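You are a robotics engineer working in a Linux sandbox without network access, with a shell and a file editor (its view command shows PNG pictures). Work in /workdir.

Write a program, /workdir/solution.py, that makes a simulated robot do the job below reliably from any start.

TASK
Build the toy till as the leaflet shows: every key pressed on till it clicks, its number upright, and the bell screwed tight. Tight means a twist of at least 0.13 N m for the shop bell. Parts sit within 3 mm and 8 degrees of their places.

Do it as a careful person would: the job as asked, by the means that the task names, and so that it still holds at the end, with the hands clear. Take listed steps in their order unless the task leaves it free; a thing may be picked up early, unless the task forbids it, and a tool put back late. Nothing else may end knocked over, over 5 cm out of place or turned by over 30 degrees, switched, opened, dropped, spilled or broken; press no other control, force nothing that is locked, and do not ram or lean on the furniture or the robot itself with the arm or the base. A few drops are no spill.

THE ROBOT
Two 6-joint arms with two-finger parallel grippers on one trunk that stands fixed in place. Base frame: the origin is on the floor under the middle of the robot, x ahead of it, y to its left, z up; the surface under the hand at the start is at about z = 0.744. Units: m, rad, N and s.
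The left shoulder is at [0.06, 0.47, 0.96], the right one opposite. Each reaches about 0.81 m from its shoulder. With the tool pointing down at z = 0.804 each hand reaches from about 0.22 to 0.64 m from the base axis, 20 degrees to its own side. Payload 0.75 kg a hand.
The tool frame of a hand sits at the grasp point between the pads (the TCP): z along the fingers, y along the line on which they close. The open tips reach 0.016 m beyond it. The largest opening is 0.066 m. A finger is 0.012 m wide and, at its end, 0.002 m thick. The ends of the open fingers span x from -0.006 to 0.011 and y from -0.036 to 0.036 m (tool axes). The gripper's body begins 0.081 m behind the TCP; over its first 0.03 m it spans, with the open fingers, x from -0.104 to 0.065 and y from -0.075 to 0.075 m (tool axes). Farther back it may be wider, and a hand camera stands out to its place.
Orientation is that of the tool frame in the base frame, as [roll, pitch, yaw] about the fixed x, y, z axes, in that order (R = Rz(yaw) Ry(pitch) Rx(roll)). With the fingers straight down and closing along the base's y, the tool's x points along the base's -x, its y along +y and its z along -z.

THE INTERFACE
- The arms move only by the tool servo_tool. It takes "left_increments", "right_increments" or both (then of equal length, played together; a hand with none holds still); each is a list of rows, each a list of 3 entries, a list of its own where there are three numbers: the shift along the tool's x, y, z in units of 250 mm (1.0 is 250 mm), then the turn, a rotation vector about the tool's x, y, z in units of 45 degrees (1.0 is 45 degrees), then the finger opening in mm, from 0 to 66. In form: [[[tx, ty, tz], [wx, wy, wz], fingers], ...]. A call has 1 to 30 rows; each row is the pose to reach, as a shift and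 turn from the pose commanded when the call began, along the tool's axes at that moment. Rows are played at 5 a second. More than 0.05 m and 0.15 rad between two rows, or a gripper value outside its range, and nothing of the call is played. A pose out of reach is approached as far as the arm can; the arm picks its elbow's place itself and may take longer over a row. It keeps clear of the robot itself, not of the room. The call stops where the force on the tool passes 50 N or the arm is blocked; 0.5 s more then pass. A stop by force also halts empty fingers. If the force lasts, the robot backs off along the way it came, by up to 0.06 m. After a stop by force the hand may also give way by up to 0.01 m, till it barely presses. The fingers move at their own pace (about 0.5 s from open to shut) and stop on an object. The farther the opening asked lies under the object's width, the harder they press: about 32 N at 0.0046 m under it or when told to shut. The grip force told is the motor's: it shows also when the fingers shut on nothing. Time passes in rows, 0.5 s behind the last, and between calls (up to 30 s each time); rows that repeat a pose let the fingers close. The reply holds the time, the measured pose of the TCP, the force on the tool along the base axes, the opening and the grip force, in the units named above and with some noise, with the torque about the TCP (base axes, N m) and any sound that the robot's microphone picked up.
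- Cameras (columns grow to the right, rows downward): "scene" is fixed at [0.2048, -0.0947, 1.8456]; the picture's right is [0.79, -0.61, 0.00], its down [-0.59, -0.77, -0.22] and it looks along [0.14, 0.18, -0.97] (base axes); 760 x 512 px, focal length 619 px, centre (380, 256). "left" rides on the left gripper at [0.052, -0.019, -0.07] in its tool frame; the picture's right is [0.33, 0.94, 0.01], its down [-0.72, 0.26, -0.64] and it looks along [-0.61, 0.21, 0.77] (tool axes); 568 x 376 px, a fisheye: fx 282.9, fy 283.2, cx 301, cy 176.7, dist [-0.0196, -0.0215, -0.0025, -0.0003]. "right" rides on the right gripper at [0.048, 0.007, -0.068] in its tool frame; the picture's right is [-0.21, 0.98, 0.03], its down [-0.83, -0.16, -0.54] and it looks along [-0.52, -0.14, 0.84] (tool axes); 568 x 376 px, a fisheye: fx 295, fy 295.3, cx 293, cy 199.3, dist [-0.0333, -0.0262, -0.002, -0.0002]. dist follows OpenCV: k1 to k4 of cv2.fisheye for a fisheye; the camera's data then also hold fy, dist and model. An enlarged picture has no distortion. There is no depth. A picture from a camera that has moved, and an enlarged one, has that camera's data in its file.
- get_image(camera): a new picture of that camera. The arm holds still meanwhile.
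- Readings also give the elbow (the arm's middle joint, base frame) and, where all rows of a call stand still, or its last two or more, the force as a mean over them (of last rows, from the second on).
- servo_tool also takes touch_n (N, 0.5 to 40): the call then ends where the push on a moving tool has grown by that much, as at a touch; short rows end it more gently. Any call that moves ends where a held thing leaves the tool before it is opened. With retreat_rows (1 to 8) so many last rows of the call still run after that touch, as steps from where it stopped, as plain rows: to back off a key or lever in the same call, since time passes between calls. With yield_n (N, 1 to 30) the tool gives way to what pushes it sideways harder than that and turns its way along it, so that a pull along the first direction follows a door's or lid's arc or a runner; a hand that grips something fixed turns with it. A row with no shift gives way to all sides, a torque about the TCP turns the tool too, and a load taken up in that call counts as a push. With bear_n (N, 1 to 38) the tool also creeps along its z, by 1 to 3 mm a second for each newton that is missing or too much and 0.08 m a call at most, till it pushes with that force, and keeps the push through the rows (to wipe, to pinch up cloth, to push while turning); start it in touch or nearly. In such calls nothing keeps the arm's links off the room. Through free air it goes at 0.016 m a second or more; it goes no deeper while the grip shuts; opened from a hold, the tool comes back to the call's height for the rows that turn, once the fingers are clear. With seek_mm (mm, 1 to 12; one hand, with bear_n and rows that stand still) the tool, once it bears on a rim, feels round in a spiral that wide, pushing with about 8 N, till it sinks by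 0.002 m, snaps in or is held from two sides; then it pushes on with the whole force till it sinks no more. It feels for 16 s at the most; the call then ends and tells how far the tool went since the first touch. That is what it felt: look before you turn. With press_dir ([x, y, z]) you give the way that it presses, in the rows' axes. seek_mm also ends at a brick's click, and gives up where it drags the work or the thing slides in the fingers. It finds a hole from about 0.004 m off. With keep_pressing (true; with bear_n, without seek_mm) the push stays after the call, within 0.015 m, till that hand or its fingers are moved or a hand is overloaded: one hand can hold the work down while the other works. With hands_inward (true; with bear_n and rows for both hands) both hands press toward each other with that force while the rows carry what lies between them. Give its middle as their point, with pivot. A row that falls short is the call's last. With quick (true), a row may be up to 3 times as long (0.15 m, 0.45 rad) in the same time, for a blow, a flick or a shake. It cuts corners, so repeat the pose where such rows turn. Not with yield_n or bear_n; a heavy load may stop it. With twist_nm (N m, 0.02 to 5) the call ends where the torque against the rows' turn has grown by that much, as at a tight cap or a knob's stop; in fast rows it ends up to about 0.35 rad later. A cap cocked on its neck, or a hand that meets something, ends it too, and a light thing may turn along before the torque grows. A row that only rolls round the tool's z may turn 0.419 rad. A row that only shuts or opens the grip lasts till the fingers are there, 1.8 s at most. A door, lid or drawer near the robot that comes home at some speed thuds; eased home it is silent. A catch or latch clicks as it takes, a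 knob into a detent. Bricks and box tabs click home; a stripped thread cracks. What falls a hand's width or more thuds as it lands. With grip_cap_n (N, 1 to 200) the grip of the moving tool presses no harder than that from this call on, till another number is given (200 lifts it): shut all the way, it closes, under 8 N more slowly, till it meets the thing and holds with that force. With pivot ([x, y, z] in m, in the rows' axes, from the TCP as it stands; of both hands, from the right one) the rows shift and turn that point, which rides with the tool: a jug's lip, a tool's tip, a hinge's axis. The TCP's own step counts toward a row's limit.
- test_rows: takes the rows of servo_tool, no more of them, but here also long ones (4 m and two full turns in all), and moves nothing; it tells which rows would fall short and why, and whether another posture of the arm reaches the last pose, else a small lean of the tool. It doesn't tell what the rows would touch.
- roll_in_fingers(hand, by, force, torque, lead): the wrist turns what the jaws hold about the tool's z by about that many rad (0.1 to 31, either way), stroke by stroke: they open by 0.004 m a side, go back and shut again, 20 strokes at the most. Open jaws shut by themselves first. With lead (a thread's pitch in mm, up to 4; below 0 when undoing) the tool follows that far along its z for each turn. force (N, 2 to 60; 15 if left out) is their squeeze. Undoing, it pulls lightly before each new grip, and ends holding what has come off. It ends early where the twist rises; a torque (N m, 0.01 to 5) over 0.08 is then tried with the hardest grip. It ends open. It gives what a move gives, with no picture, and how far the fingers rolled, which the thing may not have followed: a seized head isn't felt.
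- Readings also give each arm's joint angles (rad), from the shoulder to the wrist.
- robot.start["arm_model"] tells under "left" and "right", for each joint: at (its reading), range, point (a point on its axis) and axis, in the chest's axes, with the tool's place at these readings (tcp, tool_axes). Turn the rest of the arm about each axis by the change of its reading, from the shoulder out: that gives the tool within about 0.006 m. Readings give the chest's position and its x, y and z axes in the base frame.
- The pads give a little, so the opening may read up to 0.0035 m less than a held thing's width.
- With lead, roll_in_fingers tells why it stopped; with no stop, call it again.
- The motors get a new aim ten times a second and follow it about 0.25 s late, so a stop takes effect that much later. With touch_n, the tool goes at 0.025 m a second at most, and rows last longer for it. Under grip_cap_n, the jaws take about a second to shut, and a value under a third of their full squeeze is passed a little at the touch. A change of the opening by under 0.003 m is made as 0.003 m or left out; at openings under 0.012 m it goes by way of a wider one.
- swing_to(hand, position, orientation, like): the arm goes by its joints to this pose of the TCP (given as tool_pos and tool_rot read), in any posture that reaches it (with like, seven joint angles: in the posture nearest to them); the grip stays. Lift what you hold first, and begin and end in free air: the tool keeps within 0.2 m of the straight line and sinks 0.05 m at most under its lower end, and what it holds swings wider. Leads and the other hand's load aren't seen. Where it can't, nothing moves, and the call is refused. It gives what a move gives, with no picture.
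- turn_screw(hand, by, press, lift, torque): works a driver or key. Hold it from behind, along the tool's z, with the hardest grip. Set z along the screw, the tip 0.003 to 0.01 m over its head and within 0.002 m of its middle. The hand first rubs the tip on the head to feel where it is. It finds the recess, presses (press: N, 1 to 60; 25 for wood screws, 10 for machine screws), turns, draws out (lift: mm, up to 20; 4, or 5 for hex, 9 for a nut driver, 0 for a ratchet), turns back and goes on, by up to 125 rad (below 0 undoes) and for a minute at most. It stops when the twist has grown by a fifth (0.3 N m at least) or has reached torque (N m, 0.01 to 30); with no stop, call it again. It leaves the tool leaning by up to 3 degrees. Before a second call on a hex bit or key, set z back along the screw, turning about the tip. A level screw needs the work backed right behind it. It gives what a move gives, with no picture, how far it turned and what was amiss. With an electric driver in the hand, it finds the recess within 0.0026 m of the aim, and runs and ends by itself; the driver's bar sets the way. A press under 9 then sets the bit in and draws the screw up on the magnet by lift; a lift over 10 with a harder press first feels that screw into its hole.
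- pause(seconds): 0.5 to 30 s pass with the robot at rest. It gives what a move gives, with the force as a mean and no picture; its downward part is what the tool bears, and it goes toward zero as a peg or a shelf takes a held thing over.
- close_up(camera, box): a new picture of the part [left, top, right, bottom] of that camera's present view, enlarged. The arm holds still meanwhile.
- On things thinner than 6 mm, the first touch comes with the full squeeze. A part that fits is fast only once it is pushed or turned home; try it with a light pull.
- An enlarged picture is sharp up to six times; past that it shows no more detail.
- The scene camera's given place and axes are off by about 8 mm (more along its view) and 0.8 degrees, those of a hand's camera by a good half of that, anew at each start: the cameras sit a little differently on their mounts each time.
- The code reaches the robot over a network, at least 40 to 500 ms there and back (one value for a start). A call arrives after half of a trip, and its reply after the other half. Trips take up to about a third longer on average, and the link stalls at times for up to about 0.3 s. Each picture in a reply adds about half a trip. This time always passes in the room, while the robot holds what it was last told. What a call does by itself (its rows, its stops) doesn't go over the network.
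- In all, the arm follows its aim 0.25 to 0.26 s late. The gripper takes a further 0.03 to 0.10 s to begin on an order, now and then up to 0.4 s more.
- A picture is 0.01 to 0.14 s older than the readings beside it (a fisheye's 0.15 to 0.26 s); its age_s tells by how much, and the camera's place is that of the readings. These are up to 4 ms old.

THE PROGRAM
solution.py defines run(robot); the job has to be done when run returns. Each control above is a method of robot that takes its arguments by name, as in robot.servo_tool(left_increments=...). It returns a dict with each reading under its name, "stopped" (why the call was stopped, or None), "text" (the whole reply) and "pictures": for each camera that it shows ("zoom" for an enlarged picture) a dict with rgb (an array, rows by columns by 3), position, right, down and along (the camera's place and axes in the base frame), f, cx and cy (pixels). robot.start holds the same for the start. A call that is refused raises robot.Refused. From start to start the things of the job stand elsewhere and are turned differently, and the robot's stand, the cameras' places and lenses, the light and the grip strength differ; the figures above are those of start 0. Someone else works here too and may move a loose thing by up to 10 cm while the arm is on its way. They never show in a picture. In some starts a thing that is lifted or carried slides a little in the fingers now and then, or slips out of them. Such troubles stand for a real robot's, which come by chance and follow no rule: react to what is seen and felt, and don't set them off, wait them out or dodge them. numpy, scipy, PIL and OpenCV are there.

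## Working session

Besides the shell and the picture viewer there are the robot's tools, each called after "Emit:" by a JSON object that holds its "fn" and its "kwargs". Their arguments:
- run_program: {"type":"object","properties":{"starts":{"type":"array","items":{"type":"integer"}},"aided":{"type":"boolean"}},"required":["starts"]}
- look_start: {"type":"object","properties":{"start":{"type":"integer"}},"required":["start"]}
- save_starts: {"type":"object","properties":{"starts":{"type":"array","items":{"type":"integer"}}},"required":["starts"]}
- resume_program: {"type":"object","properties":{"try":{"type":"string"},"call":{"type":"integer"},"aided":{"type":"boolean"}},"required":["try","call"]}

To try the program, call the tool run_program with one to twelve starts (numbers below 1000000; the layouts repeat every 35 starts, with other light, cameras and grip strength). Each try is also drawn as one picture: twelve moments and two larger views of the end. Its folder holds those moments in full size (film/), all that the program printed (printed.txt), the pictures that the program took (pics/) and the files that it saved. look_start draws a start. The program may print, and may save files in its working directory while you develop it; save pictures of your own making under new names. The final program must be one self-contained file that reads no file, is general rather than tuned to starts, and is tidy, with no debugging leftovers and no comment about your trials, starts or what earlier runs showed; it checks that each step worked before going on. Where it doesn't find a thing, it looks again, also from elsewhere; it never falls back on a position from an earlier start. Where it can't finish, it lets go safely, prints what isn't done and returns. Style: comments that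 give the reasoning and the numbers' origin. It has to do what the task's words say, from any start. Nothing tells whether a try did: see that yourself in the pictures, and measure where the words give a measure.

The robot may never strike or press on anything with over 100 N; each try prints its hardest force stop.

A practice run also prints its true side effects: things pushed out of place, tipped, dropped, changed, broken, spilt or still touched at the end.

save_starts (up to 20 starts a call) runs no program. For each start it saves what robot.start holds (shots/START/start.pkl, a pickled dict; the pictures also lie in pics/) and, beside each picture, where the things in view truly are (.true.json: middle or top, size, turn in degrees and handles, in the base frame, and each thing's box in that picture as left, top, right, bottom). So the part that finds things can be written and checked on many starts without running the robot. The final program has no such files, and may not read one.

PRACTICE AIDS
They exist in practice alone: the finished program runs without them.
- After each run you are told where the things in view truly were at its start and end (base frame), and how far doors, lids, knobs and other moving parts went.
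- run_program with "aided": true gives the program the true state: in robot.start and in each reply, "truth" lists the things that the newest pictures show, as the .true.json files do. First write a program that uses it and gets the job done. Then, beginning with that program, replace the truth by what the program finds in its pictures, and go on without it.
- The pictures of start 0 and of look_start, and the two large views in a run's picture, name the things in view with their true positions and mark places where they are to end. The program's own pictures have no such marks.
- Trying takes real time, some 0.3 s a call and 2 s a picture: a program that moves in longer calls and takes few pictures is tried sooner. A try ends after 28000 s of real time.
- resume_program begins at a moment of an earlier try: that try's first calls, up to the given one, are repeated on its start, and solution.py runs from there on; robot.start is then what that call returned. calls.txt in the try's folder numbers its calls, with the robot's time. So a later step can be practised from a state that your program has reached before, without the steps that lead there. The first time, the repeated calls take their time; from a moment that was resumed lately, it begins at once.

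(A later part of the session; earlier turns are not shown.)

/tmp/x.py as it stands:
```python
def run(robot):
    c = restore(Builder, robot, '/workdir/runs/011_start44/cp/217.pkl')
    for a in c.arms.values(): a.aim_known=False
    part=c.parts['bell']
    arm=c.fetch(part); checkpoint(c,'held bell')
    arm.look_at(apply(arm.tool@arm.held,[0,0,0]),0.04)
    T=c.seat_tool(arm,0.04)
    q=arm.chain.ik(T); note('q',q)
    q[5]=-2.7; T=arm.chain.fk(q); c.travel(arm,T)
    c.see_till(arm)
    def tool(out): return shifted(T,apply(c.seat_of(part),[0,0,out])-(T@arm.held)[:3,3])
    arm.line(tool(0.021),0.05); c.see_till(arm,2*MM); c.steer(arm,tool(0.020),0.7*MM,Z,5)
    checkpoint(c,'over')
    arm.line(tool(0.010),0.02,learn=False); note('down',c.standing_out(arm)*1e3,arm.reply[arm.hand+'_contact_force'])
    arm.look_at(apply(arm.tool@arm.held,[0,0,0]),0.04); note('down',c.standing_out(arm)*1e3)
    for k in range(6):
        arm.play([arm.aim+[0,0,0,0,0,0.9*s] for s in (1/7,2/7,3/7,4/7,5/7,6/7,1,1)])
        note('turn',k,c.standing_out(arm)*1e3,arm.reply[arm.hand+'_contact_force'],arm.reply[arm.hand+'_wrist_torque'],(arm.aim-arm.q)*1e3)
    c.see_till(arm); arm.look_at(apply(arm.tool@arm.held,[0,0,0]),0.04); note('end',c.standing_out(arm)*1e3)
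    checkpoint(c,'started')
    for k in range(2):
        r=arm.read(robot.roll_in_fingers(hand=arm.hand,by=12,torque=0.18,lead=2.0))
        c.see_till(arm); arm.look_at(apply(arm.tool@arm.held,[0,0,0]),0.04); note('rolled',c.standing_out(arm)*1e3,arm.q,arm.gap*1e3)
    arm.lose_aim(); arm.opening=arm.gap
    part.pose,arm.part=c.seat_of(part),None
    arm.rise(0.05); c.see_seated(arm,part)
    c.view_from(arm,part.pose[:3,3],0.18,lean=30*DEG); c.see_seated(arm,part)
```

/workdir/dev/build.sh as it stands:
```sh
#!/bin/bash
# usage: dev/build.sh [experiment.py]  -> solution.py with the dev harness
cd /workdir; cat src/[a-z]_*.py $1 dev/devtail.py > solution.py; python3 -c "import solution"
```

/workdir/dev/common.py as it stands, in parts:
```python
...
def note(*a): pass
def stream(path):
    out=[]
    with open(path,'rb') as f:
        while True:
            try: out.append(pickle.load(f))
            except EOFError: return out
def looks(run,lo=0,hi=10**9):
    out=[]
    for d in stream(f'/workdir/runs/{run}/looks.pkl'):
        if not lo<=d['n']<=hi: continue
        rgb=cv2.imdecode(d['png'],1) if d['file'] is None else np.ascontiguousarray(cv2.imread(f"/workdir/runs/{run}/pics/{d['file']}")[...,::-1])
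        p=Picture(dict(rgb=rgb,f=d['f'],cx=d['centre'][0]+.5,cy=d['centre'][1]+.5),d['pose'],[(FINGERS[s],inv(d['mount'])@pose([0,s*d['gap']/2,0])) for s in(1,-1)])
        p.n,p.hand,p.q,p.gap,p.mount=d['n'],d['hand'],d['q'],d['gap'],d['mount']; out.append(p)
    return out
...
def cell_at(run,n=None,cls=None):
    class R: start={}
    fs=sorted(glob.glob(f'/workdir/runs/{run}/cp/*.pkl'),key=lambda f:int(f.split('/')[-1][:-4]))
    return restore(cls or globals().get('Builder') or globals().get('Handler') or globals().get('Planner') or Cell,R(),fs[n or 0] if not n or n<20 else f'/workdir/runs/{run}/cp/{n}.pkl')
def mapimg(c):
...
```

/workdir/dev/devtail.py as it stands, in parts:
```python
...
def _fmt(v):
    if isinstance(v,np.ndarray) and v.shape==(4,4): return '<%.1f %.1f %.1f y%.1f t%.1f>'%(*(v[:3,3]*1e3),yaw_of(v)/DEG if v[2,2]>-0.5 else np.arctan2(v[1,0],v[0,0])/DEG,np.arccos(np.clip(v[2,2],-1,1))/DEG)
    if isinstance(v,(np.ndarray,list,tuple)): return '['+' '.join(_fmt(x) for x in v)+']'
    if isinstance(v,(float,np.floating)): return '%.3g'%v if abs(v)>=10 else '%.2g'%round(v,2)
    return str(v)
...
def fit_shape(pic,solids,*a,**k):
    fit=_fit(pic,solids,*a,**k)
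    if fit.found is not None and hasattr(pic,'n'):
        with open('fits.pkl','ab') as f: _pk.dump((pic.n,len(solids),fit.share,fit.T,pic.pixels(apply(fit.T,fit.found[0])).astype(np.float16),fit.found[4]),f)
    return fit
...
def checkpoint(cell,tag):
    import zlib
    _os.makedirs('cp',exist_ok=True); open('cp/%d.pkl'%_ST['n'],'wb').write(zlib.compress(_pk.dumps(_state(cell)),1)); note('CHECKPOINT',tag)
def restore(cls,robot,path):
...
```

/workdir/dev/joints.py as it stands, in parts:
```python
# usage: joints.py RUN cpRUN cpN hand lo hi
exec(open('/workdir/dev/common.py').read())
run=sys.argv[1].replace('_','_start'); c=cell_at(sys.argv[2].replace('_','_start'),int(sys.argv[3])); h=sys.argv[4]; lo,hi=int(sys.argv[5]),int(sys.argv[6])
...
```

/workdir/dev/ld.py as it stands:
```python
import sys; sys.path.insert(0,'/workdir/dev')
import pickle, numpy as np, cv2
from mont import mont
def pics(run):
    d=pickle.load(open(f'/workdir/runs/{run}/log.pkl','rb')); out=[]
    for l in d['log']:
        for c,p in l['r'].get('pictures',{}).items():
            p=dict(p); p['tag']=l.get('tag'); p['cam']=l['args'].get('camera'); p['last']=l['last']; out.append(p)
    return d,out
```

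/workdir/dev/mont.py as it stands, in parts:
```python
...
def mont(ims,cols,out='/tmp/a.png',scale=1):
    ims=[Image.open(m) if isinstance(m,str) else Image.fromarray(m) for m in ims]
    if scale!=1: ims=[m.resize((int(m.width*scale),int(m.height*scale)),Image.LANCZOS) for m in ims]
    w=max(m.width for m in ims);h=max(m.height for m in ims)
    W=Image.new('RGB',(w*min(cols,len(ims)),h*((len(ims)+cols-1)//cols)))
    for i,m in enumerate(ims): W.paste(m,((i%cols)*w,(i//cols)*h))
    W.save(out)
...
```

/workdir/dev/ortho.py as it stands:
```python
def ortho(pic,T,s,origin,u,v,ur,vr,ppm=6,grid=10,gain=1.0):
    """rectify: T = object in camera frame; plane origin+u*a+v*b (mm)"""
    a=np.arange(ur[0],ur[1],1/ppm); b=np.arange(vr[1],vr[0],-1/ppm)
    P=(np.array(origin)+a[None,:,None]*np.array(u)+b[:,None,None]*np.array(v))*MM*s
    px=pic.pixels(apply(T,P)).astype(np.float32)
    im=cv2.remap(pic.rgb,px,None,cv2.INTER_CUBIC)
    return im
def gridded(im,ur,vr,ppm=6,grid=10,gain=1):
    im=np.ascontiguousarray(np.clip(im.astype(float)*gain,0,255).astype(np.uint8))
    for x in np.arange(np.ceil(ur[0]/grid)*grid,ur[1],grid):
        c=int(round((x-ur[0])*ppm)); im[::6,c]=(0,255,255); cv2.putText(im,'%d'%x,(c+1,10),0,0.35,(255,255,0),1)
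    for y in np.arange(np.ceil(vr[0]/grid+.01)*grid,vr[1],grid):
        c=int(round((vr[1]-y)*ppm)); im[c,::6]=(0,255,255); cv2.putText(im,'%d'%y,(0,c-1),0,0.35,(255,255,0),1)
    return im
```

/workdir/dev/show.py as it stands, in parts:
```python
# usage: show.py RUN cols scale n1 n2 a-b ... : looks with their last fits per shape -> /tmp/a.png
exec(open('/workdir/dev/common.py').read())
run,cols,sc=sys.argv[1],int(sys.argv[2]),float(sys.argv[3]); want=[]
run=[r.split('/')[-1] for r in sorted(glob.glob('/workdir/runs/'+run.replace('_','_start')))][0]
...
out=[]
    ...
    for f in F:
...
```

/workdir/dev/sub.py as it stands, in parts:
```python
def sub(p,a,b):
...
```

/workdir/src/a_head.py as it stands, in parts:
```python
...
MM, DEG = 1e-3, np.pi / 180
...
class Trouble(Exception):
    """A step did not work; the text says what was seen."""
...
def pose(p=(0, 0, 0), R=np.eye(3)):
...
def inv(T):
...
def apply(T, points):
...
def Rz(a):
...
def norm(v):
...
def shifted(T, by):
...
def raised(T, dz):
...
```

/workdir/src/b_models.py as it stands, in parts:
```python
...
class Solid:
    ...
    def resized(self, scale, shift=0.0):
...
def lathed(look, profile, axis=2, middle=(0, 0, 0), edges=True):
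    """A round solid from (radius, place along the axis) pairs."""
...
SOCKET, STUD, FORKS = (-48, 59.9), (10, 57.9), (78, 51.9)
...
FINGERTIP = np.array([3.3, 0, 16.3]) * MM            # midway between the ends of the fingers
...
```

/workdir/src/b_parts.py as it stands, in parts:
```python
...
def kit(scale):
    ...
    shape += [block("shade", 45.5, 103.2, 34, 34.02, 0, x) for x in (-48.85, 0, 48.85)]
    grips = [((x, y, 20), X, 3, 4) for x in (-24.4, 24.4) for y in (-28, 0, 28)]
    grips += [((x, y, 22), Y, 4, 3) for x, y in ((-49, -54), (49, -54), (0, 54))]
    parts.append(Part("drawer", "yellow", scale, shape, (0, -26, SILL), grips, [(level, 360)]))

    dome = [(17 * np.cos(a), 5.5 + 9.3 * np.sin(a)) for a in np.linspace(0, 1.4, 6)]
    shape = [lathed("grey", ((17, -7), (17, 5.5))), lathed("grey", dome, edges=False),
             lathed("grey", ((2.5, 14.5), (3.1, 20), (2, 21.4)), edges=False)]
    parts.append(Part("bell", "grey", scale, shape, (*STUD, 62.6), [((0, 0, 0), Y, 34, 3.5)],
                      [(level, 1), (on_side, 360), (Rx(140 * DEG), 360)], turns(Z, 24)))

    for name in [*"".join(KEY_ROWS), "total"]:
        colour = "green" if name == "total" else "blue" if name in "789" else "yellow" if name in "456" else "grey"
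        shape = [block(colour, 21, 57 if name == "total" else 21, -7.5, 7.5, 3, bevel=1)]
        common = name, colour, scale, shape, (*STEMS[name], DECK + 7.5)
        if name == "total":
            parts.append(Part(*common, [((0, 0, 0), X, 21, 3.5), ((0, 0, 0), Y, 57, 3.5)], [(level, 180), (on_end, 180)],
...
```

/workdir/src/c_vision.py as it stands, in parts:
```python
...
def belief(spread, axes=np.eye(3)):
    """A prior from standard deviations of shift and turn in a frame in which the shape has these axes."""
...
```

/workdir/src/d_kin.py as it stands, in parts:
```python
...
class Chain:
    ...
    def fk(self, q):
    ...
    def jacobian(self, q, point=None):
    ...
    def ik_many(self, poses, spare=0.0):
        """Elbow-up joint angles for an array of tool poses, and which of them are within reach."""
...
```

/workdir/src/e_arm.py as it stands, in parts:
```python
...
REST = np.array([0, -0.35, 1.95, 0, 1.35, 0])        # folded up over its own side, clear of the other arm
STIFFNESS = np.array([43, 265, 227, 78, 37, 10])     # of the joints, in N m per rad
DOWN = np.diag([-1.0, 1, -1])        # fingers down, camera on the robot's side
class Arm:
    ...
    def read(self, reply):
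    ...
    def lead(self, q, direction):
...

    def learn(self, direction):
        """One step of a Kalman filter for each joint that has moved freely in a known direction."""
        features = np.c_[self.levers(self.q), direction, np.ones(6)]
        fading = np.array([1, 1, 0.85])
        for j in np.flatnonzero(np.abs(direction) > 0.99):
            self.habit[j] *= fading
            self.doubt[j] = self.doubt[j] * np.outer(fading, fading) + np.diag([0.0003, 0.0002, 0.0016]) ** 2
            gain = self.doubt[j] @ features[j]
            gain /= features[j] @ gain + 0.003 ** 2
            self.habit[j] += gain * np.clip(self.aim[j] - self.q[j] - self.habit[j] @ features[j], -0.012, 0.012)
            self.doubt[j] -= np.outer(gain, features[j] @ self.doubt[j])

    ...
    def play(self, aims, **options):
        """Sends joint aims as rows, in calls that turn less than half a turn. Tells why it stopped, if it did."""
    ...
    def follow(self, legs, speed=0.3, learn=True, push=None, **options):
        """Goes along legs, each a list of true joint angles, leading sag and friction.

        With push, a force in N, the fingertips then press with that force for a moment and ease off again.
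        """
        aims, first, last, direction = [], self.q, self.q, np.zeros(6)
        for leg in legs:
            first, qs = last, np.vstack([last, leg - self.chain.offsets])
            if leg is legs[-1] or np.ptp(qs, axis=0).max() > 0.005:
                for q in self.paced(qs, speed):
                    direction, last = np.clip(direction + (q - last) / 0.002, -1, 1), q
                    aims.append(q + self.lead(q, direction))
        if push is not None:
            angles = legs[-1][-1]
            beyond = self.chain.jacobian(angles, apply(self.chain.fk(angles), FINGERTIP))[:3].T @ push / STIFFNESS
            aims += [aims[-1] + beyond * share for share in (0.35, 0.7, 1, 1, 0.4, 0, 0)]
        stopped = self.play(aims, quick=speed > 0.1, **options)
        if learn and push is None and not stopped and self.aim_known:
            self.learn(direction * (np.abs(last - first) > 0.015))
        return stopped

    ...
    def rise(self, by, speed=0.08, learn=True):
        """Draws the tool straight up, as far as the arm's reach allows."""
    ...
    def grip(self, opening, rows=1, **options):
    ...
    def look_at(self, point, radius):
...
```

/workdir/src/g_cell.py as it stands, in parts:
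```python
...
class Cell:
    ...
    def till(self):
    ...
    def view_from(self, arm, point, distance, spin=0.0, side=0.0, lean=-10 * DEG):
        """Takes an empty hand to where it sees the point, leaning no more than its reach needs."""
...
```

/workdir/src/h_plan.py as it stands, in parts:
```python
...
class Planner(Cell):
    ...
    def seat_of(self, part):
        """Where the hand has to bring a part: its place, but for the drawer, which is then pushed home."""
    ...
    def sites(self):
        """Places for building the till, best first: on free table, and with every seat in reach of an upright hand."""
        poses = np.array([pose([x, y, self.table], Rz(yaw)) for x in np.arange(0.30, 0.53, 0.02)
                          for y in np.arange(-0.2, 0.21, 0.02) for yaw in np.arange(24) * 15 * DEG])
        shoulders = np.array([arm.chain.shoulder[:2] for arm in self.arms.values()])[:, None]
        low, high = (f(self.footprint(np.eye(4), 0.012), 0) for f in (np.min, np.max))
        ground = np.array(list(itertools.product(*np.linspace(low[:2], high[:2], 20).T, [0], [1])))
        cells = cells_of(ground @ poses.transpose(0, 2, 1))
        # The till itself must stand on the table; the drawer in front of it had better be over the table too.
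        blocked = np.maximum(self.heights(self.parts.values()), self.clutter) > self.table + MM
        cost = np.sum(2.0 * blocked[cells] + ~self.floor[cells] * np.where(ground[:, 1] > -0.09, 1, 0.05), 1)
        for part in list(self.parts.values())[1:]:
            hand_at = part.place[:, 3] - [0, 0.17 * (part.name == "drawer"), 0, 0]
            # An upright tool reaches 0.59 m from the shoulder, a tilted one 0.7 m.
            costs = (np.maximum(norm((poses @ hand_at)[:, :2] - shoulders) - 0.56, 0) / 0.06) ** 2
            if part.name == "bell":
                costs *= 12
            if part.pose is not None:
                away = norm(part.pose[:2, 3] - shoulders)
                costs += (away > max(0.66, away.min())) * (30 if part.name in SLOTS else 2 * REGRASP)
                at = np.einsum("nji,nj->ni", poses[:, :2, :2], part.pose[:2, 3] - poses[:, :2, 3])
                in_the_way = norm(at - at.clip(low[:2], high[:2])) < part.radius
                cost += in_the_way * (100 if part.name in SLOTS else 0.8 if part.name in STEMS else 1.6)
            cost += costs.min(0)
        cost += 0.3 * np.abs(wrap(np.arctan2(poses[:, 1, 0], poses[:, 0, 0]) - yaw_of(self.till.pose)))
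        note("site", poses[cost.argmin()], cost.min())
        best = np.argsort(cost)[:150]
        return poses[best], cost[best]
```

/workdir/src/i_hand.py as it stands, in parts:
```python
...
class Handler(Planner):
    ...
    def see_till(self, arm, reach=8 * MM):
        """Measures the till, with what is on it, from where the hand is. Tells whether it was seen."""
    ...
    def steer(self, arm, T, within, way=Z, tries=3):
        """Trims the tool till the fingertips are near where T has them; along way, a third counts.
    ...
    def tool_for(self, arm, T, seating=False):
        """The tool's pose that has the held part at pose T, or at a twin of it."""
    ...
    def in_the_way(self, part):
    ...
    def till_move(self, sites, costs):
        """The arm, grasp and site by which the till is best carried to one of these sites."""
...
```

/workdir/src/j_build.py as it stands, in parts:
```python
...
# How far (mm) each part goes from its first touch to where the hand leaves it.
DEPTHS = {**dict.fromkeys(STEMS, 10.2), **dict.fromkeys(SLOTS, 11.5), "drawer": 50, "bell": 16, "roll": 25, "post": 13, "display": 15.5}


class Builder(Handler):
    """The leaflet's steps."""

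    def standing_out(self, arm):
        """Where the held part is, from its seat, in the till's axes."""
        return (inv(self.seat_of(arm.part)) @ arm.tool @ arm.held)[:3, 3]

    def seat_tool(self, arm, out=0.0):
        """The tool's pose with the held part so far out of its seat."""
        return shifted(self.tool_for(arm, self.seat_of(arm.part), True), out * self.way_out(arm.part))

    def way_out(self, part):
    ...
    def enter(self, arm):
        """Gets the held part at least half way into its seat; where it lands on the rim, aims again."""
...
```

```bash
cd /workdir && export OMP_NUM_THREADS=1 && python3 - <<'E'
exec(open('dev/sub.py').read())
sub('h_plan','''            costs = (np.maximum(norm((poses @ hand_at)[:, :2] - shoulders) - 0.56, 0) / 0.06) ** 2
            if part.name == "bell":
                costs *= 12
''','''            costs = (np.maximum(norm((poses @ hand_at)[:, :2] - shoulders) - 0.54, 0) / 0.07) ** 2
            costs += (np.maximum(0.27 - (poses @ hand_at)[:, 0], 0) / 0.03) ** 2              # near the robot's own plate
            if part.name in ("bell", "drawer"):
                costs *= 30 if part.name == "bell" else 3
''')
exec(open('dev/common.py').read())
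ims=[]
for r in (44,30,50,57,10,40):
    c=cell_at(f'010_start{r}'); t=time.time(); P,C=c.sites(); m=c.till_move(P,C); c.site=m[3]
    print(r,_fmt(c.till.pose),_fmt(c.site),C[0],m[0],[n for n,p in list(c.parts.items())[1:] if p.pose is not None and c.in_the_way(p)],time.time()-t); ims.append(mapimg(c))
mont(ims,2,scale=1)
E
```

```text
44 <518.6 -32.0 747.3 y-78.4 t0.0> <420.0 -0.0 747.3 y-165.0 t0.0> 16.401073191917966 18.73773797233707 ['9', '5', '6', '3', '0', 'total'] 0.6215348243713379
30 <428.0 -46.1 748.6 y-117.6 t0.0> <360.0 -0.0 748.6 y180.0 t0.0> 11.390791717008137 12.03301105598739 ['7', '5', '2', '3', 'total', 'roll'] 0.6169602870941162
50 <542.3 -54.0 734.5 y-110.6 t0.0> <400.0 20.0 734.5 y180.0 t0.0> 12.076971214687442 14.288408304223768 ['8', '9', '5', '6', '1', '2'] 0.48582029342651367
57 <456.1 -79.1 740.1 y-176.4 t0.0> <360.0 -0.0 740.1 y180.0 t0.0> 5.5310572873972 6.0498479077138345 ['8', '6', '1', '2'] 0.5350890159606934
10 <507.0 -24.7 741.7 y-97.9 t0.0> <380.0 -0.0 741.7 y180.0 t0.0> 10.169666291339931 12.078691229136382 ['9', '5', '2', '3', '0', 'total'] 0.5244605541229248
40 <561.1 35.0 746.8 y-47.9 t0.0> <400.0 20.0 746.8 y-165.0 t0.0> 13.525320354884924 16.697457915971107 ['9', '5', '2', '0', 'total', 'display'] 0.6054818630218506
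```

View /tmp/a.png

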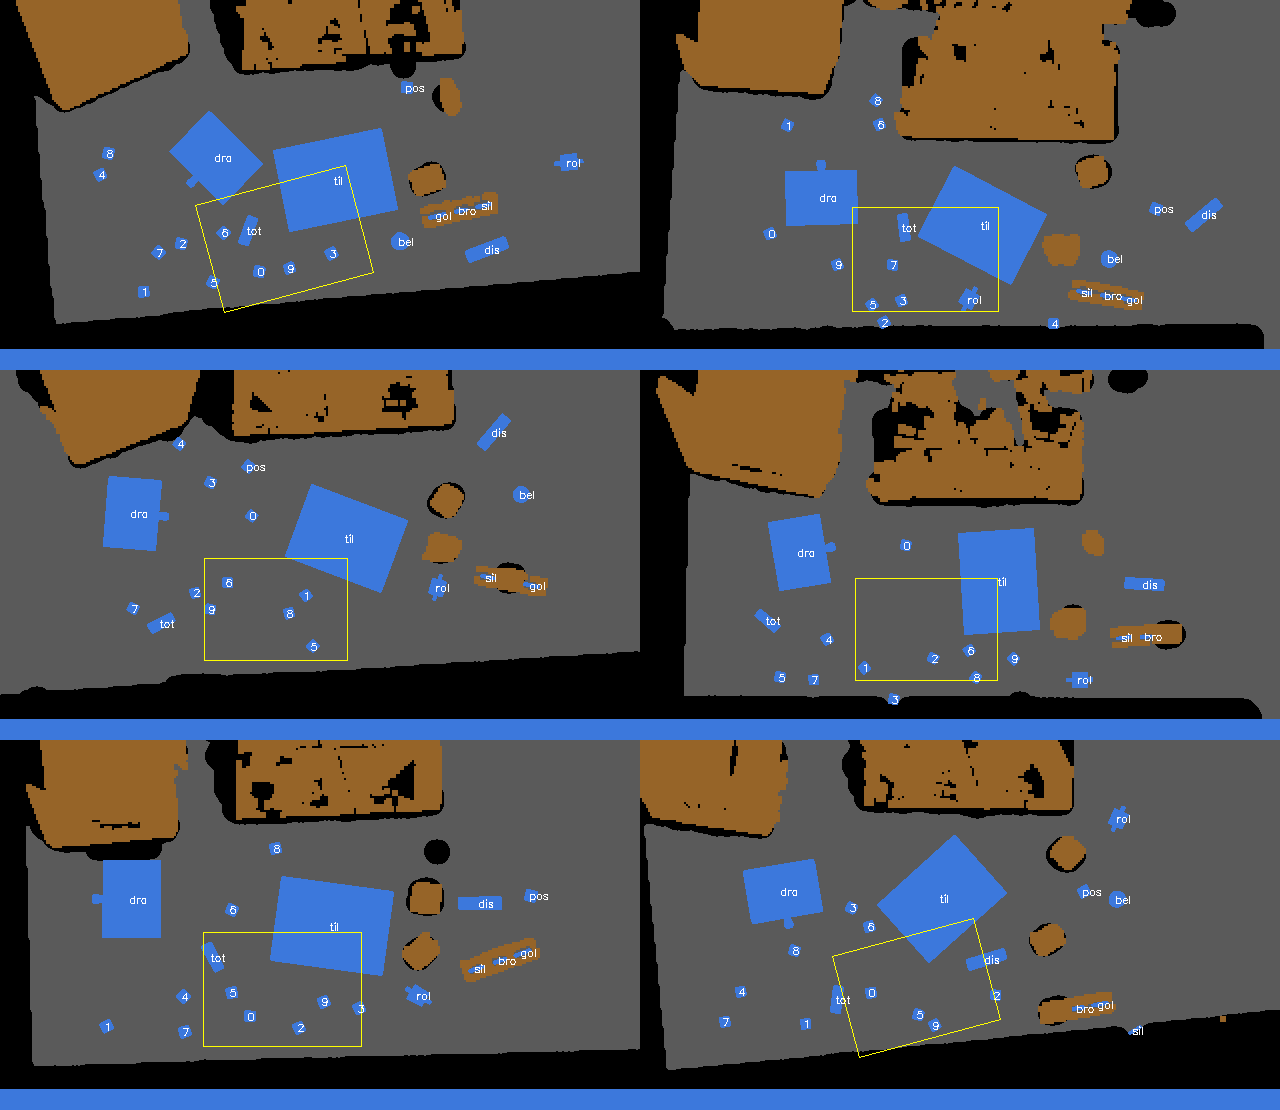

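```bash
cd /workdir && export OMP_NUM_THREADS=1 && sed -i "s#011_start44/cp/217#010_start44/cp/138#; s#    part=c.parts\['bell'\]#    c.bring_till(); checkpoint(c,'till')\n    part=c.parts['bell']#" /tmp/x.py && dev/build.sh /tmp/x.py
```

```text
(no output)
```

Emit:
{"fn": "resume_program", "kwargs": {"try": "010_start44", "call": 138}}

```text
start 44: the program ran to its end; ended at 466 s after 137 calls; force stops 0; side effects: none; picture: runs/021_start44/film.png
truly, at the start (base frame, m): till body middle [0.515, -0.024, 0.787], turned -77.0 degrees; cash insert middle [0.552, 0.22, 0.764], turned -134.0 degrees; display post middle [0.704, -0.167, 0.781], turned -95.0 degrees; price display middle [0.382, -0.33, 0.767], turned -68.0 degrees; paper roll middle [0.56, -0.491, 0.763], turned -84.0 degrees; gold play coin middle [0.448, -0.229, 0.768], turned 103.0 degrees; silver play coin middle [0.47, -0.321, 0.766], turned 103.0 degrees; brown play coin middle [0.459, -0.276, 0.764], turned 103.0 degrees; number five key middle [0.308, 0.22, 0.755], turned -26.0 degrees; number seven key middle [0.368, 0.328, 0.755], turned 50.0 degrees; number two key middle [0.385, 0.282, 0.755], turned -103.0 degrees; number nine key middle [0.338, 0.066, 0.755], turned -158.0 degrees; number one key middle [0.291, 0.357, 0.755], turned 6.0 degrees; number zero key middle [0.331, 0.127, 0.755], turned 173.0 degrees; number eight key middle [0.566, 0.43, 0.755], turned 167.0 degrees; number three key middle [0.369, -0.017, 0.755], turned -149.0 degrees
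truly, at the end (base frame, m): till body middle [0.413, -0.002, 0.787], turned -166.0 degrees; cash insert middle [0.552, 0.22, 0.764], turned -134.0 degrees; display post middle [0.704, -0.167, 0.781], turned -95.0 degrees; price display middle [0.382, -0.33, 0.767], turned -68.0 degrees; paper roll middle [0.56, -0.491, 0.763], turned -84.0 degrees; gold play coin middle [0.448, -0.229, 0.768], turned 103.0 degrees; silver play coin middle [0.47, -0.321, 0.766], turned 103.0 degrees; brown play coin middle [0.459, -0.276, 0.764], turned 103.0 degrees; number five key middle [0.412, 0.491, 0.755], turned 1.0 degrees; number seven key middle [0.368, 0.328, 0.755], turned 50.0 degrees; number two key middle [0.385, 0.282, 0.755], turned -103.0 degrees; number nine key middle [0.431, 0.282, 0.755], turned -59.0 degrees; number one key middle [0.291, 0.357, 0.755], turned 6.0 degrees; number zero key middle [0.351, 0.258, 0.755], turned -119.0 degrees; number eight key middle [0.566, 0.43, 0.755], turned 167.0 degrees; number three key middle [0.396, 0.395, 0.755], turned -178.0 degrees
real 272 s, cpu 4 s
```

```bash
cd /workdir && export OMP_NUM_THREADS=1 && cut -c1-400 runs/021_start44/notes.txt | grep -v -e judge -e see_held -e steer
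```

```text
#138 0s site <420.0 -0.0 747.3 y-165.0 t0.0> 16.4
#138 0s till_move [[23.5 <-20.2 -22.2 66.4 y0.0 t157.5> <400.0 20.0 747.3 y-165.0 t0.0>] [18.7 <-8.3 -22.2 68.5 y0.0 t150.0> <420.0 -0.0 747.3 y-165.0 t0.0>]]
#138 0s plan 5 left 0.04 3.1 <317.4 212.0 767.8 y153.1 t180.0> <420.0 484.0 754.8 y0.0 t0.0>
#144 131s see_again 5 0.86 True [-1.2 0.48 -1.1 5.4 0.97 3.1]
#147 136s grip 5 20.4 21.1 33
#154 146s plan 6 left 0.03 3 <415.6 189.1 767.2 y135.1 t179.9> <316.0 268.0 754.8 y150.0 t0.0>
#156 149s see_again 6 0.79 True [-1.5 -1.6 -0.81 -5.5 -1.5 9.9]
#159 154s grip 6 20.4 21.1 32.7
#166 164s plan total left 0.05 2.9 <420.6 141.7 764.9 y160.4 t179.7> <468.0 324.0 754.8 y60.0 t0.0>
#168 167s see_again total 0.77 True [1.6 -2.4 -0.2 0.02 -5.1 -6.2]
#171 172s grip total 20 21.1 33.3
#178 182s plan 0 left 0.04 2.7 <335.3 117.2 767.8 y81.9 t179.9> <356.0 252.0 754.8 y-120.0 t0.0>
#180 186s see_again 0 0.97 True [0.38 -0.47 -0.41 1.1 -1.1 2.5]
#183 191s grip 0 20.4 21.1 33
#190 201s plan 9 left 0.07 3.2 <343.7 57.0 767.0 y110.6 t179.9> <436.0 276.0 754.8 y-60.0 t0.0>
#192 204s see_again 9 0.96 True [-0.39 0.1 -0.55 -1.6 6.8 8.3]
#195 209s grip 9 20.4 21.1 33.1
#202 220s plan 3 left 0.33 3.2 <372.9 -25.4 767.5 y119.5 t172.5> <404.0 388.0 754.8 y180.0 t0.0>
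#205 224s see_again 3 0.95 True [-1.3 0.18 0.23 0.16 -2 10.8]
#208 229s grip 3 20.4 21.1 33.1
#216 241s CHECKPOINT parked
#216 241s till_move [[inf <26.2 -7.4 68.6 y90.0 t180.0> <420.0 -0.0 747.3 y-165.0 t0.0>] [2.3 <-8.3 -22.2 68.5 y0.0 t150.0> <420.0 -0.0 747.3 y-165.0 t0.0>]]
#221 250s see_till 0.97 [-0.33 0.08 -0.22 -2.8 1.4 -0.64]
#224 254s grip till 8.8 8.8 33.1
#232 274s see_till 0.99 [3.6 0.48 -0.62 -1.4 3.4 -11]
#232 274s CHECKPOINT till
#232 274s plan bell right 0.03 0.72 <396.3 -161.1 768.5 y-139.5 t179.9> None
#235 278s see_again bell 1 True [0.42 0.33 -0.85 -1.3 -0.93 -43.4]
#239 285s grip bell 32.8 34.2 32.9
#240 287s CHECKPOINT held bell
#241 287s q [0.85 0.78 1 -0 1.3 1.4]
#244 292s see_till 0.96 [0.39 -0.23 0.51 2 -5.3 0.93]
#246 294s see_till 0.96 [-0.26 0.21 0.01 2 -2.5 0.26]
#251 301s CHECKPOINT over
#252 302s down [-0.34 -0.39 11.6] [1 1 2.5]
#253 302s down [-0.26 -0.12 11.2]
#254 305s turn 0 [0.99 1.3 8.9] [-1.4 -1.7 1.2] [0.12 -0.08 0.13] [0.17 -15.7 -1.4 -1.6 -2.3 7.6]
#255 307s turn 1 [2 1.8 8.6] [1.7 2.5 1.9] [-0.12 0.31 0.08] [-0.12 -14.5 -4.7 -0.36 1.4 4]
#256 310s turn 2 [3.8 2.4 8.3] [-0.9 -1.5 1.3] [-0.05 0.13 0.1] [0.42 -14.2 -6.2 0.37 -3.2 6]
#257 312s turn 3 [3.1 1.7 8.1] [3.8 4.5 3.5] [-0.01 0.24 0.09] [1 -16.6 -2.5 2.7 -4.6 4.7]
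#258 314s turn 4 [2.7 1.6 8] [5.5 4.7 3.8] [-0.23 0.29 0.07] [0.76 -15.3 -5 5.3 -4.8 9]
#259 316s turn 5 [2.1 1.5 7.6] [4.4 5 2.6] [-0.1 0.3 0.07] [1.5 -15.4 -6.4 1.1 -4.2 8.9]
#260 316s see_till 0.81 [0.95 1.7 -0.24 -3.6 4.8 -13.8]
#261 316s end [-0.17 -0.25 8.1]
#261 316s CHECKPOINT started
#262 394s   REPLY roll_in_fingers [fingers rolled: 1.623 strokes: 4]
#263 394s see_till 0.91 [-0.92 4 -0.13 2.9 -2.3 0.92]
#264 394s rolled [-2.4 -5.4 -1.6] [0.87 0.85 1 -0.02 1.2 2.5] 65.6
#265 457s   REPLY roll_in_fingers [fingers rolled: 0.89 strokes: 3]
#266 457s see_till 0.84 [1.6 0.77 0.1 0.29 -2.3 -17.8]
#267 457s rolled [-2.2 -3.6 -6.9] [0.86 0.86 1 -0.01 1.3 2.7] 66
#269 459s see_till 0.94 [-0 -0.26 0.05 -4 2.5 -1.1]
#270 459s seated bell <6.6 2.8 -0.2 y-4.7 t0.2> 0.95
#274 465s see_till 0.96 [-0.55 0.01 -0.38 2.7 2.7 0.57]
#275 465s seated bell <-3.6 -2.7 0.5 y-5.3 t0.8> 0.97
```

```bash
cd /workdir && export OMP_NUM_THREADS=1 && python3 dev/show.py 021_44 3 0.7 235 241 246 253 261 264 267 270 275; python3 - <<'E'
exec(open('/workdir/dev/common.py').read())
for n,name,k,r in stream('/workdir/runs/021_start44/calls.pkl'):
    if n in(262,265): print(k,r['text'],[x for x in r if x not in('text',) and not x.startswith(('left','right','chest'))])
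E
```

```text
{'hand': 'right', 'by': 12, 'torque': 0.18, 'lead': 2.0} t: 394.2
left_tool_pos: [0.3437, 0.4809, 1.0588]
left_tool_rot: [3.087, 0.169, -3.012]
left_contact_force: [1.1, -0.4, -2.9]
left_mean force: [0.43, 0.19, -2.89]
left_wrist_torque: [-0.02, -0.1, -0.12]
left_finger_gap: 0.0312
left_grip_force: 0.1
left_joint angles: [0.016, -0.354, 0.0, 1.948, -0.079, 1.389, 0.159]
left_elbow: [0.0121, 0.4708, 1.2621]
right_tool_pos: [0.4182, -0.0516, 0.8206]
right_tool_rot: [3.123, 0.009, 1.496]
right_contact_force: [-2.1, -1.6, 1.5]
right_mean force: [-1.66, -1.81, 2.02]
right_wrist_torque: [0.05, -0.01, 0.06]
right_finger_gap: 0.0656
right_grip_force: 0.0
right_joint angles: [0.871, 0.848, 0.0, 1.038, -0.021, 1.25, 2.522]
right_elbow: [0.23, -0.268, 1.1139]
chest position: [-0.0, 0.0, 0.9601]
chest axes: [[1.0, 0.0, 0.0], [0.0, 1.0, 0.0], [0.0, 0.0, 1.0]]
fingers rolled: 1.623
strokes: 4 ['stopped', 't', 'fingers rolled', 'strokes']
{'hand': 'right', 'by': 12, 'torque': 0.18, 'lead': 2.0} t: 456.7
left_tool_pos: [0.3438, 0.481, 1.0589]
left_tool_rot: [3.087, 0.171, -3.012]
left_contact_force: [-0.1, 0.0, -0.4]
left_mean force: [-0.31, -0.08, 0.37]
left_wrist_torque: [-0.05, 0.07, 0.01]
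left_finger_gap: 0.0312
left_grip_force: 0.1
left_joint angles: [0.016, -0.354, 0.0, 1.948, -0.079, 1.389, 0.157]
left_elbow: [0.0121, 0.4708, 1.2621]
right_tool_pos: [0.4162, -0.0545, 0.8152]
right_tool_rot: [-3.14, 0.014, 1.297]
right_contact_force: [-0.2, 0.4, 1.2]
right_mean force: [0.07, 0.5, 0.87]
right_wrist_torque: [-0.03, 0.06, 0.03]
right_finger_gap: 0.066
right_grip_force: 0.1
right_joint angles: [0.864, 0.857, 0.0, 1.04, -0.005, 1.255, 2.71]
right_elbow: [0.233, -0.2681, 1.1109]
chest position: [-0.0, 0.0, 0.9601]
chest axes: [[1.0, 0.0, 0.0], [0.0, 1.0, 0.0], [0.0, 0.0, 1.0]]
fingers rolled: 0.89
strokes: 3 ['stopped', 't', 'fingers rolled', 'strokes']
```

View /tmp/a.png

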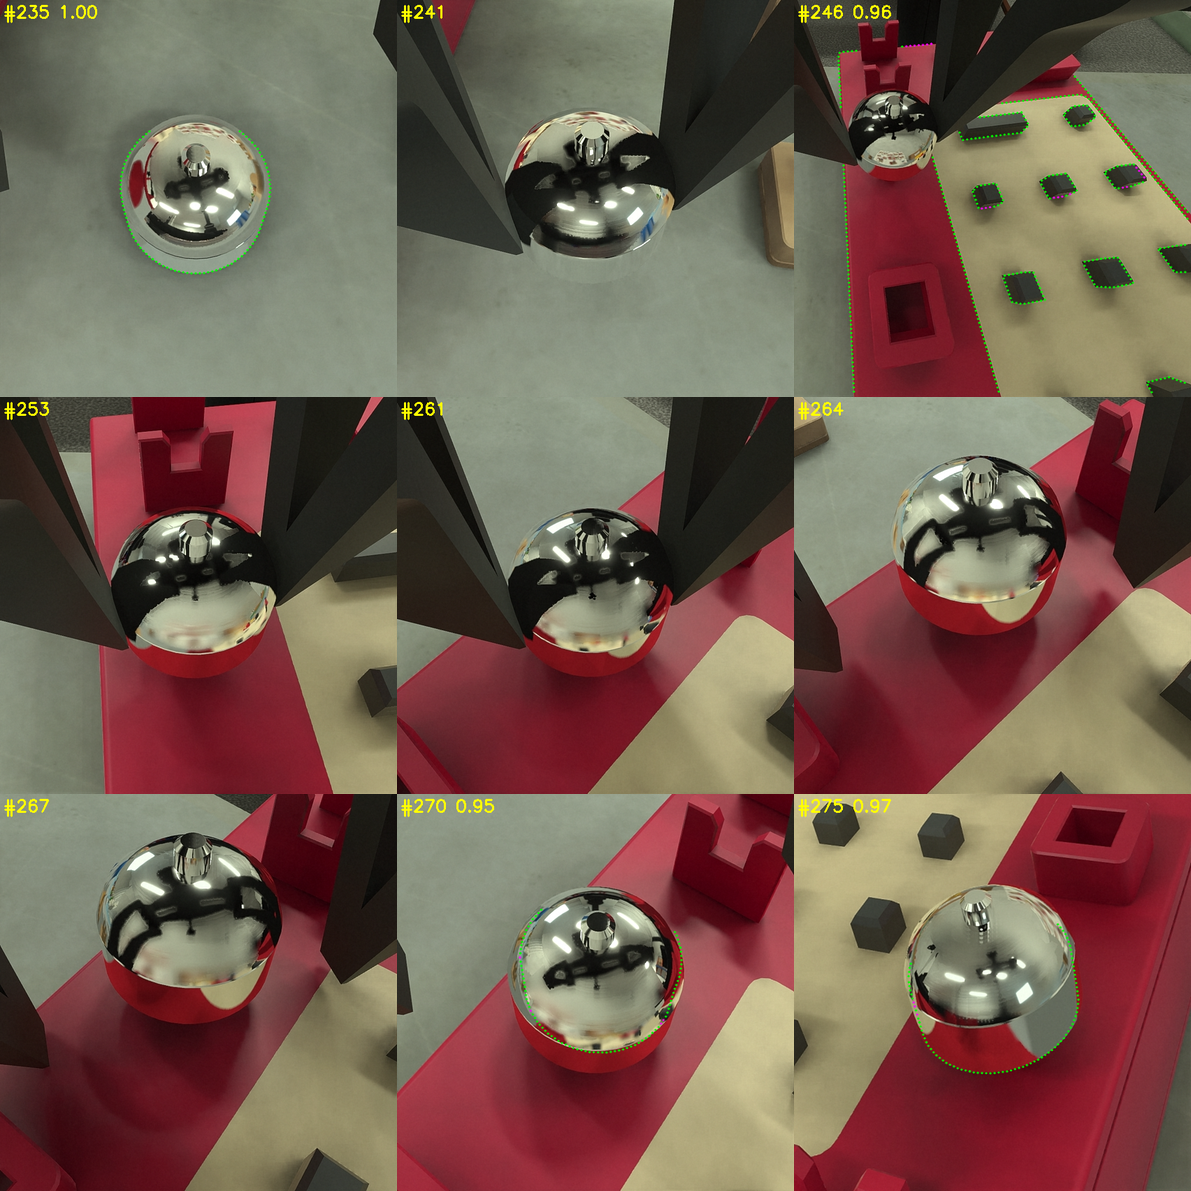

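```bash
cd /workdir && export OMP_NUM_THREADS=1 && python3 - <<'E'
exec(open('/workdir/dev/common.py').read())
run='021_start44'; c=cell_at(run,261); F=stream(f'/workdir/runs/{run}/fits.pkl'); L={p.n:p for p in looks(run,240,280)}
dome=[lathed("grey",[(17.3*np.cos(a),5.5+9.3*np.sin(a)) for a in np.linspace(0,1.4,6)]).resized(c.scale)]
b=c.parts['bell']
for n,m in((253,246),(261,260),(264,263),(267,266),(270,269),(275,274)):
    till=L[m].pose@[f for f in F if f[0]==m][-1][3]; p=L[n]; res=[]
    for z in range(-2,14,2):
        T=inv(p.pose)@till@raised(b.place,z*MM)
        f=fit_shape(p,dome,T,belief([.2*MM,.2*MM,3*MM,.005,.005,.01]),.5*MM,p.fingers,.3*MM); res.append((round(f.share,2),_fmt(inv(till@b.place)@p.pose@f.T)))
    print(n,max(res))
E
cat > /tmp/x.py <<'E'


def run(robot):
    c = restore(Builder, robot, '/workdir/runs/021_start44/cp/261.pkl')
    part=c.parts['bell']; arm=c.arms['right']
    dome=[lathed("grey",[(17.3*np.cos(a),5.5+9.3*np.sin(a)) for a in np.linspace(0,1.4,6)]).resized(c.scale)]
    def height():
        c.see_till(arm); p=arm.look_at(c.seat_of(part)[:3,3]+[0,0,.008],0.04); res=[]
        for z in range(-2,14,2):
            f=fit_shape(p,dome,inv(p.pose)@raised(c.seat_of(part),z*MM),belief([.2*MM,.2*MM,3*MM,.005,.005,.01]),.5*MM,p.fingers,.3*MM); res.append((f.share,inv(c.seat_of(part))@p.pose@f.T))
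        s,T=max(res,key=lambda r:r[0]); note('HEIGHT',s,T,c.till.pose); return T[2,3]
    for stroke in range(7):
        arm.grip(0.048,2)
        q=arm.angles; q[5]=-2.7; arm.follow([[q]])
        z=height()
        q=arm.chain.ik_many(c.seat_tool(arm,z)[None])[0][0]; q[5]=-2.7
        c.steer(arm,arm.chain.fk(q),0.8*MM)
        arm.grip(0,2)
        out=[]
        for k in range(6):
            arm.play([arm.aim+[0,0,0,0,0,0.9*s] for s in (1/7,2/7,3/7,4/7,5/7,6/7,1,1)])
            out.append([arm.reply[arm.hand+'_wrist_torque'][2],(arm.aim-arm.q)[5]*1e3])
            if out[-1][1]>30: break
        note('turn',out)
        if out[-1][1]>30: break
    checkpoint(c,'tight')
    arm.grip(0.048,2); height()
    part.pose,arm.part=c.seat_of(part),None
    arm.rise(0.05)
    c.view_from(arm,part.pose[:3,3],0.18,lean=50*DEG); height()
E
dev/build.sh /tmp/x.py
```

```text
253 (np.float64(0.97), '<0.1 -0.1 10.9 y-0.0 t0.0>')
261 (np.float64(0.93), '<0.4 0.1 6.4 y0.0 t0.3>')
264 (np.float64(0.96), '<0.3 0.2 6.6 y-0.0 t0.2>')
267 (np.float64(0.93), '<0.6 0.2 6.2 y-0.0 t0.4>')
270 (np.float64(0.99), '<0.6 -0.0 5.6 y0.1 t0.3>')
275 (np.float64(0.99), '<-0.0 -0.2 5.9 y0.0 t0.2>')
```

Emit:
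{"fn": "resume_program", "kwargs": {"try": "021_start44", "call": 261}}

```text
start 44: the program ran to its end; ended at 499 s after 109 calls; force stops 0; side effects: till roll rest was pushed out of place; picture: runs/022_start44/film.png
truly, at the start (base frame, m): till body middle [0.515, -0.024, 0.787], turned -77.0 degrees; cash insert middle [0.552, 0.22, 0.764], turned -134.0 degrees; display post middle [0.704, -0.167, 0.781], turned -95.0 degrees; price display middle [0.382, -0.33, 0.767], turned -68.0 degrees; paper roll middle [0.56, -0.491, 0.763], turned -84.0 degrees; gold play coin middle [0.448, -0.229, 0.768], turned 103.0 degrees; silver play coin middle [0.47, -0.321, 0.766], turned 103.0 degrees; brown play coin middle [0.459, -0.276, 0.764], turned 103.0 degrees; number five key middle [0.308, 0.22, 0.755], turned -26.0 degrees; number seven key middle [0.368, 0.328, 0.755], turned 50.0 degrees; number two key middle [0.385, 0.282, 0.755], turned -103.0 degrees; number nine key middle [0.338, 0.066, 0.755], turned -158.0 degrees; number one key middle [0.291, 0.357, 0.755], turned 6.0 degrees; number zero key middle [0.331, 0.127, 0.755], turned 173.0 degrees; number eight key middle [0.566, 0.43, 0.755], turned 167.0 degrees; number three key middle [0.369, -0.017, 0.755], turned -149.0 degrees
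truly, at the end (base frame, m): till body middle [0.405, -0.08, 0.787], turned -56.0 degrees; cash insert middle [0.552, 0.22, 0.764], turned -134.0 degrees; display post middle [0.704, -0.167, 0.781], turned -95.0 degrees; price display middle [0.378, -0.334, 0.767], turned -62.0 degrees; paper roll middle [0.56, -0.491, 0.763], turned -84.0 degrees; gold play coin middle [0.384, -0.278, 0.769], turned 138.0 degrees; silver play coin middle [0.454, -0.342, 0.766], turned 138.0 degrees; brown play coin middle [0.42, -0.311, 0.764], turned 138.0 degrees; number five key middle [0.412, 0.491, 0.755], turned 1.0 degrees; number seven key middle [0.368, 0.328, 0.755], turned 50.0 degrees; number two key middle [0.385, 0.282, 0.755], turned -103.0 degrees; number nine key middle [0.431, 0.283, 0.755], turned -59.0 degrees; number one key middle [0.291, 0.357, 0.755], turned 6.0 degrees; number zero key middle [0.351, 0.258, 0.755], turned -119.0 degrees; number eight key middle [0.566, 0.43, 0.755], turned 167.0 degrees; number three key middle [0.397, 0.397, 0.755], turned -178.0 degrees
real 195 s, cpu 2 s
```

```bash
cd /workdir && export OMP_NUM_THREADS=1 && head -3 runs/021_start44/calls.txt; cut -c1-400 runs/022_start44/notes.txt | grep -v -e judge -e see_held -e steer -e see_till
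```

```text
1 1.6 s swing_to
2 3.4 s swing_to
3 5.2 s swing_to
#266 324s HEIGHT 1 <0.0 -0.5 5.2 y-0.0 t0.2> <415.3 -5.0 746.8 y-166.5 t0.7>
#275 342s turn [[0.07 3.3] [0.06 5.2] [0.07 6.4] [0.07 4.5] [0.11 4.1] [0.1 2.5]]
#280 348s HEIGHT 0.99 <0.5 0.2 5.1 y-0.0 t0.3> <416.2 -5.4 747.4 y-166.7 t0.4>
#290 367s turn [[0.08 0.91] [0.13 8.8] [0.15 2.7] [0.06 4.9] [0.12 4.6] [0.1 6]]
#295 374s HEIGHT 1 <0.1 0.4 5.1 y0.0 t0.2> <418.3 -5.9 747.4 y-167.2 t0.4>
#304 392s turn [[0.1 3.1] [0.1 3.5] [0.09 1.4] [0.08 6.7] [0.12 5.7] [0.07 5.3]]
#309 399s HEIGHT 1 <0.2 0.1 4.3 y0.0 t0.1> <420.1 -10.1 747.0 y-167.7 t0.3>
#319 418s turn [[0.1 4.5] [0.05 2.1] [0.09 6.1] [0.07 -3.3] [0.12 3.6] [0.07 3]]
#324 424s HEIGHT 0.98 <0.1 0.1 3.3 y0.0 t0.1> <418.4 -12.4 747.2 y-169.1 t0.4>
#334 444s turn [[0.11 6.7] [0.13 -0.71] [0.32 10.6] [0.38 8.6] [0.17 12.4] [0.22 4]]
#339 450s HEIGHT 1 <-0.1 -0.3 0.7 y-0.0 t0.1> <418.4 -12.4 747.2 y-169.1 t0.4>
#349 469s turn [[0.39 5.6] [0.31 7.6] [0.43 15.1] [0.43 11] [0.41 13] [0.3 14.7]]
#354 476s HEIGHT 0.8 <0.3 -0.6 3.1 y0.0 t0.3> <418.4 -12.4 747.2 y-169.1 t0.4>
#362 490s   REPLY servo_tool [stopped in row 7 (right hand): the held thing left the tool; the commanded pose is now the measured one]
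#364 495s turn [[0.36 9.2] [0.45 14.5] [0.53 18.2] [-0.07 -1.2] [0.07 13.2] [0.07 4.9]]
#364 495s CHECKPOINT tight
#367 496s HEIGHT 0.36 <-0.4 0.2 11.5 y0.0 t0.1> <418.4 -12.4 747.2 y-169.1 t0.4>
#370 499s HEIGHT 0.26 <0.1 0.1 13.7 y0.0 t0.0> <418.4 -12.4 747.2 y-169.1 t0.4>
```

```bash
cd /workdir && export OMP_NUM_THREADS=1
python3 - <<'E'
exec(open('dev/sub.py').read())
sub('b_parts','(*STUD, 62.6)','(*STUD, 65.4)')
sub('j_build','"bell": 16','"bell": 12.6')
sub('e_arm','[43, 265, 227, 78, 37, 10]','[43, 265, 227, 78, 37, 20]')
sub('e_arm','''            angles = legs[-1][-1]
            beyond = self.chain.jacobian(angles, apply(self.chain.fk(angles), FINGERTIP))[:3].T @ push / STIFFNESS
            aims += [aims[-1] + beyond * share for share in (0.35, 0.7, 1, 1, 0.4, 0, 0)]''',
'''            aims += [aims[-1] + self.beyond(push) * share for share in (0.35, 0.7, 1, 1, 0.4, 0, 0)]''')
sub('e_arm','''    def learn(self, direction):''','''    def beyond(self, force):
        """How far past their angles the soft joints must be aimed for the fingertips to press with this force."""
        return self.chain.jacobian(self.angles, apply(self.tool, FINGERTIP))[:3].T @ force / STIFFNESS

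    def learn(self, direction):''')
sub('j_build','''        return shifted(self.tool_for(arm, self.seat_of(arm.part), True), out * self.way_out(arm.part))
''','''        tool = self.tool_for(arm, self.seat_of(arm.part), True)
        if arm.part.name == "bell":                  # with the wrist wound back, ready for a stroke
            back = WOUND - arm.chain.ik_many(tool[None])[0][0, 5]
            tool = tool @ arm.held @ pose(R=Rz(-back)) @ inv(arm.held)
        return shifted(tool, out * self.way_out(arm.part))
''')
sub('j_build','''

class Builder(Handler):''','''WOUND = -2.7                                         # a stroke turns the wrist from here to the opposite angle
TIGHT = 0.13 + 0.06                                  # the twist asked for, and twice the noise of its reading
DOME = lathed("grey", [(17.3 * np.cos(a), 5.5 + 9.3 * np.sin(a)) for a in np.linspace(0, 1.4, 6)])


class Builder(Handler):''')
open('src/j_build.py','a').write('''
    def bell_height(self, arm):
        """How far the bell on its stud stands over its seat. Its skirt mirrors the deck, so only the dome is fitted."""
        self.see_till(arm)
        seat = self.seat_of(self.parts["bell"])
        pic = arm.look_at(apply(seat, DOME.middle), 0.04)
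        fit = max((fit_shape(pic, [DOME.resized(self.scale)], inv(pic.pose) @ raised(seat, z * MM),
                             belief([0.2 * MM, 0.2 * MM, 3 * MM, 0.005, 0.005, 0.01]), 0.5 * MM, pic.fingers, 0.3 * MM)
                   for z in range(-2, 12, 2)), key=lambda f: f.share)
        note("bell", fit.share, inv(seat) @ pic.pose @ fit.T, self.till.pose)
        if fit.share < 0.7:
            raise Trouble("the bell is not on its stud")
        return (inv(seat) @ pic.pose @ fit.T)[2, 3]

    @staticmethod
    def twist(arm, by, step=0.1, **options):
        """Rolls the wrist clockwise, so much a row. Tells whether it was stopped, and the twist then read."""
        angles = np.r_[np.arange(step, by, step), by, by]
        stopped = arm.play([arm.aim + np.eye(6)[5] * angle for angle in angles], **options)
        return stopped, arm.reply[arm.hand + "_wrist_torque"][2]
''')
E
cat > /tmp/x.py <<'E'


def run(robot):
    c = restore(Builder, robot, '/workdir/runs/021_start44/cp/240.pkl')
    part=c.parts['bell']; arm=c.arms['right']
    c.enter(arm); c.bell_height(arm)
    for stroke in range(7):
        b=arm.beyond(-4*Z)
        arm.play([arm.q+arm.lead(arm.q,np.clip(b/0.002,-1,1))+b]*2)
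        out=[]
        for k in range(6):
            s,t=c.twist(arm,0.9,twist_nm=0.12); out.append([t,arm.reply[arm.hand+'_contact_force'][2]])
            if s or t>0.25: break
        note('turn',out)
        if s or t>0.25: break
        arm.play([arm.q+arm.lead(arm.q,0)]*2)
        arm.grip(0.048,2)
        q=arm.angles; q[5]=-2.7; arm.follow([[q]])
        z=c.bell_height(arm)
        c.steer(arm,c.seat_tool(arm,z),0.8*MM)
        arm.grip(0,2)
    checkpoint(c,'tight')
    c.bell_height(arm)
    for k in range(4):
        note(c.twist(arm,0.02,0.01),[robot.pause(seconds=0.5)['right_wrist_torque'][2] for _ in range(3)],arm.reply[arm.hand+'_contact_force'],arm.q[5]*1e3%1000); c.see_till(arm)
    arm.grip(0.048,2); c.bell_height(arm)
    part.pose,arm.part=c.seat_of(part),None
    arm.rise(0.05); c.bell_height(arm)
    c.view_from(arm,part.pose[:3,3],0.18,lean=50*DEG); c.bell_height(arm)
E
dev/build.sh /tmp/x.py
```

```text
(no output)
```

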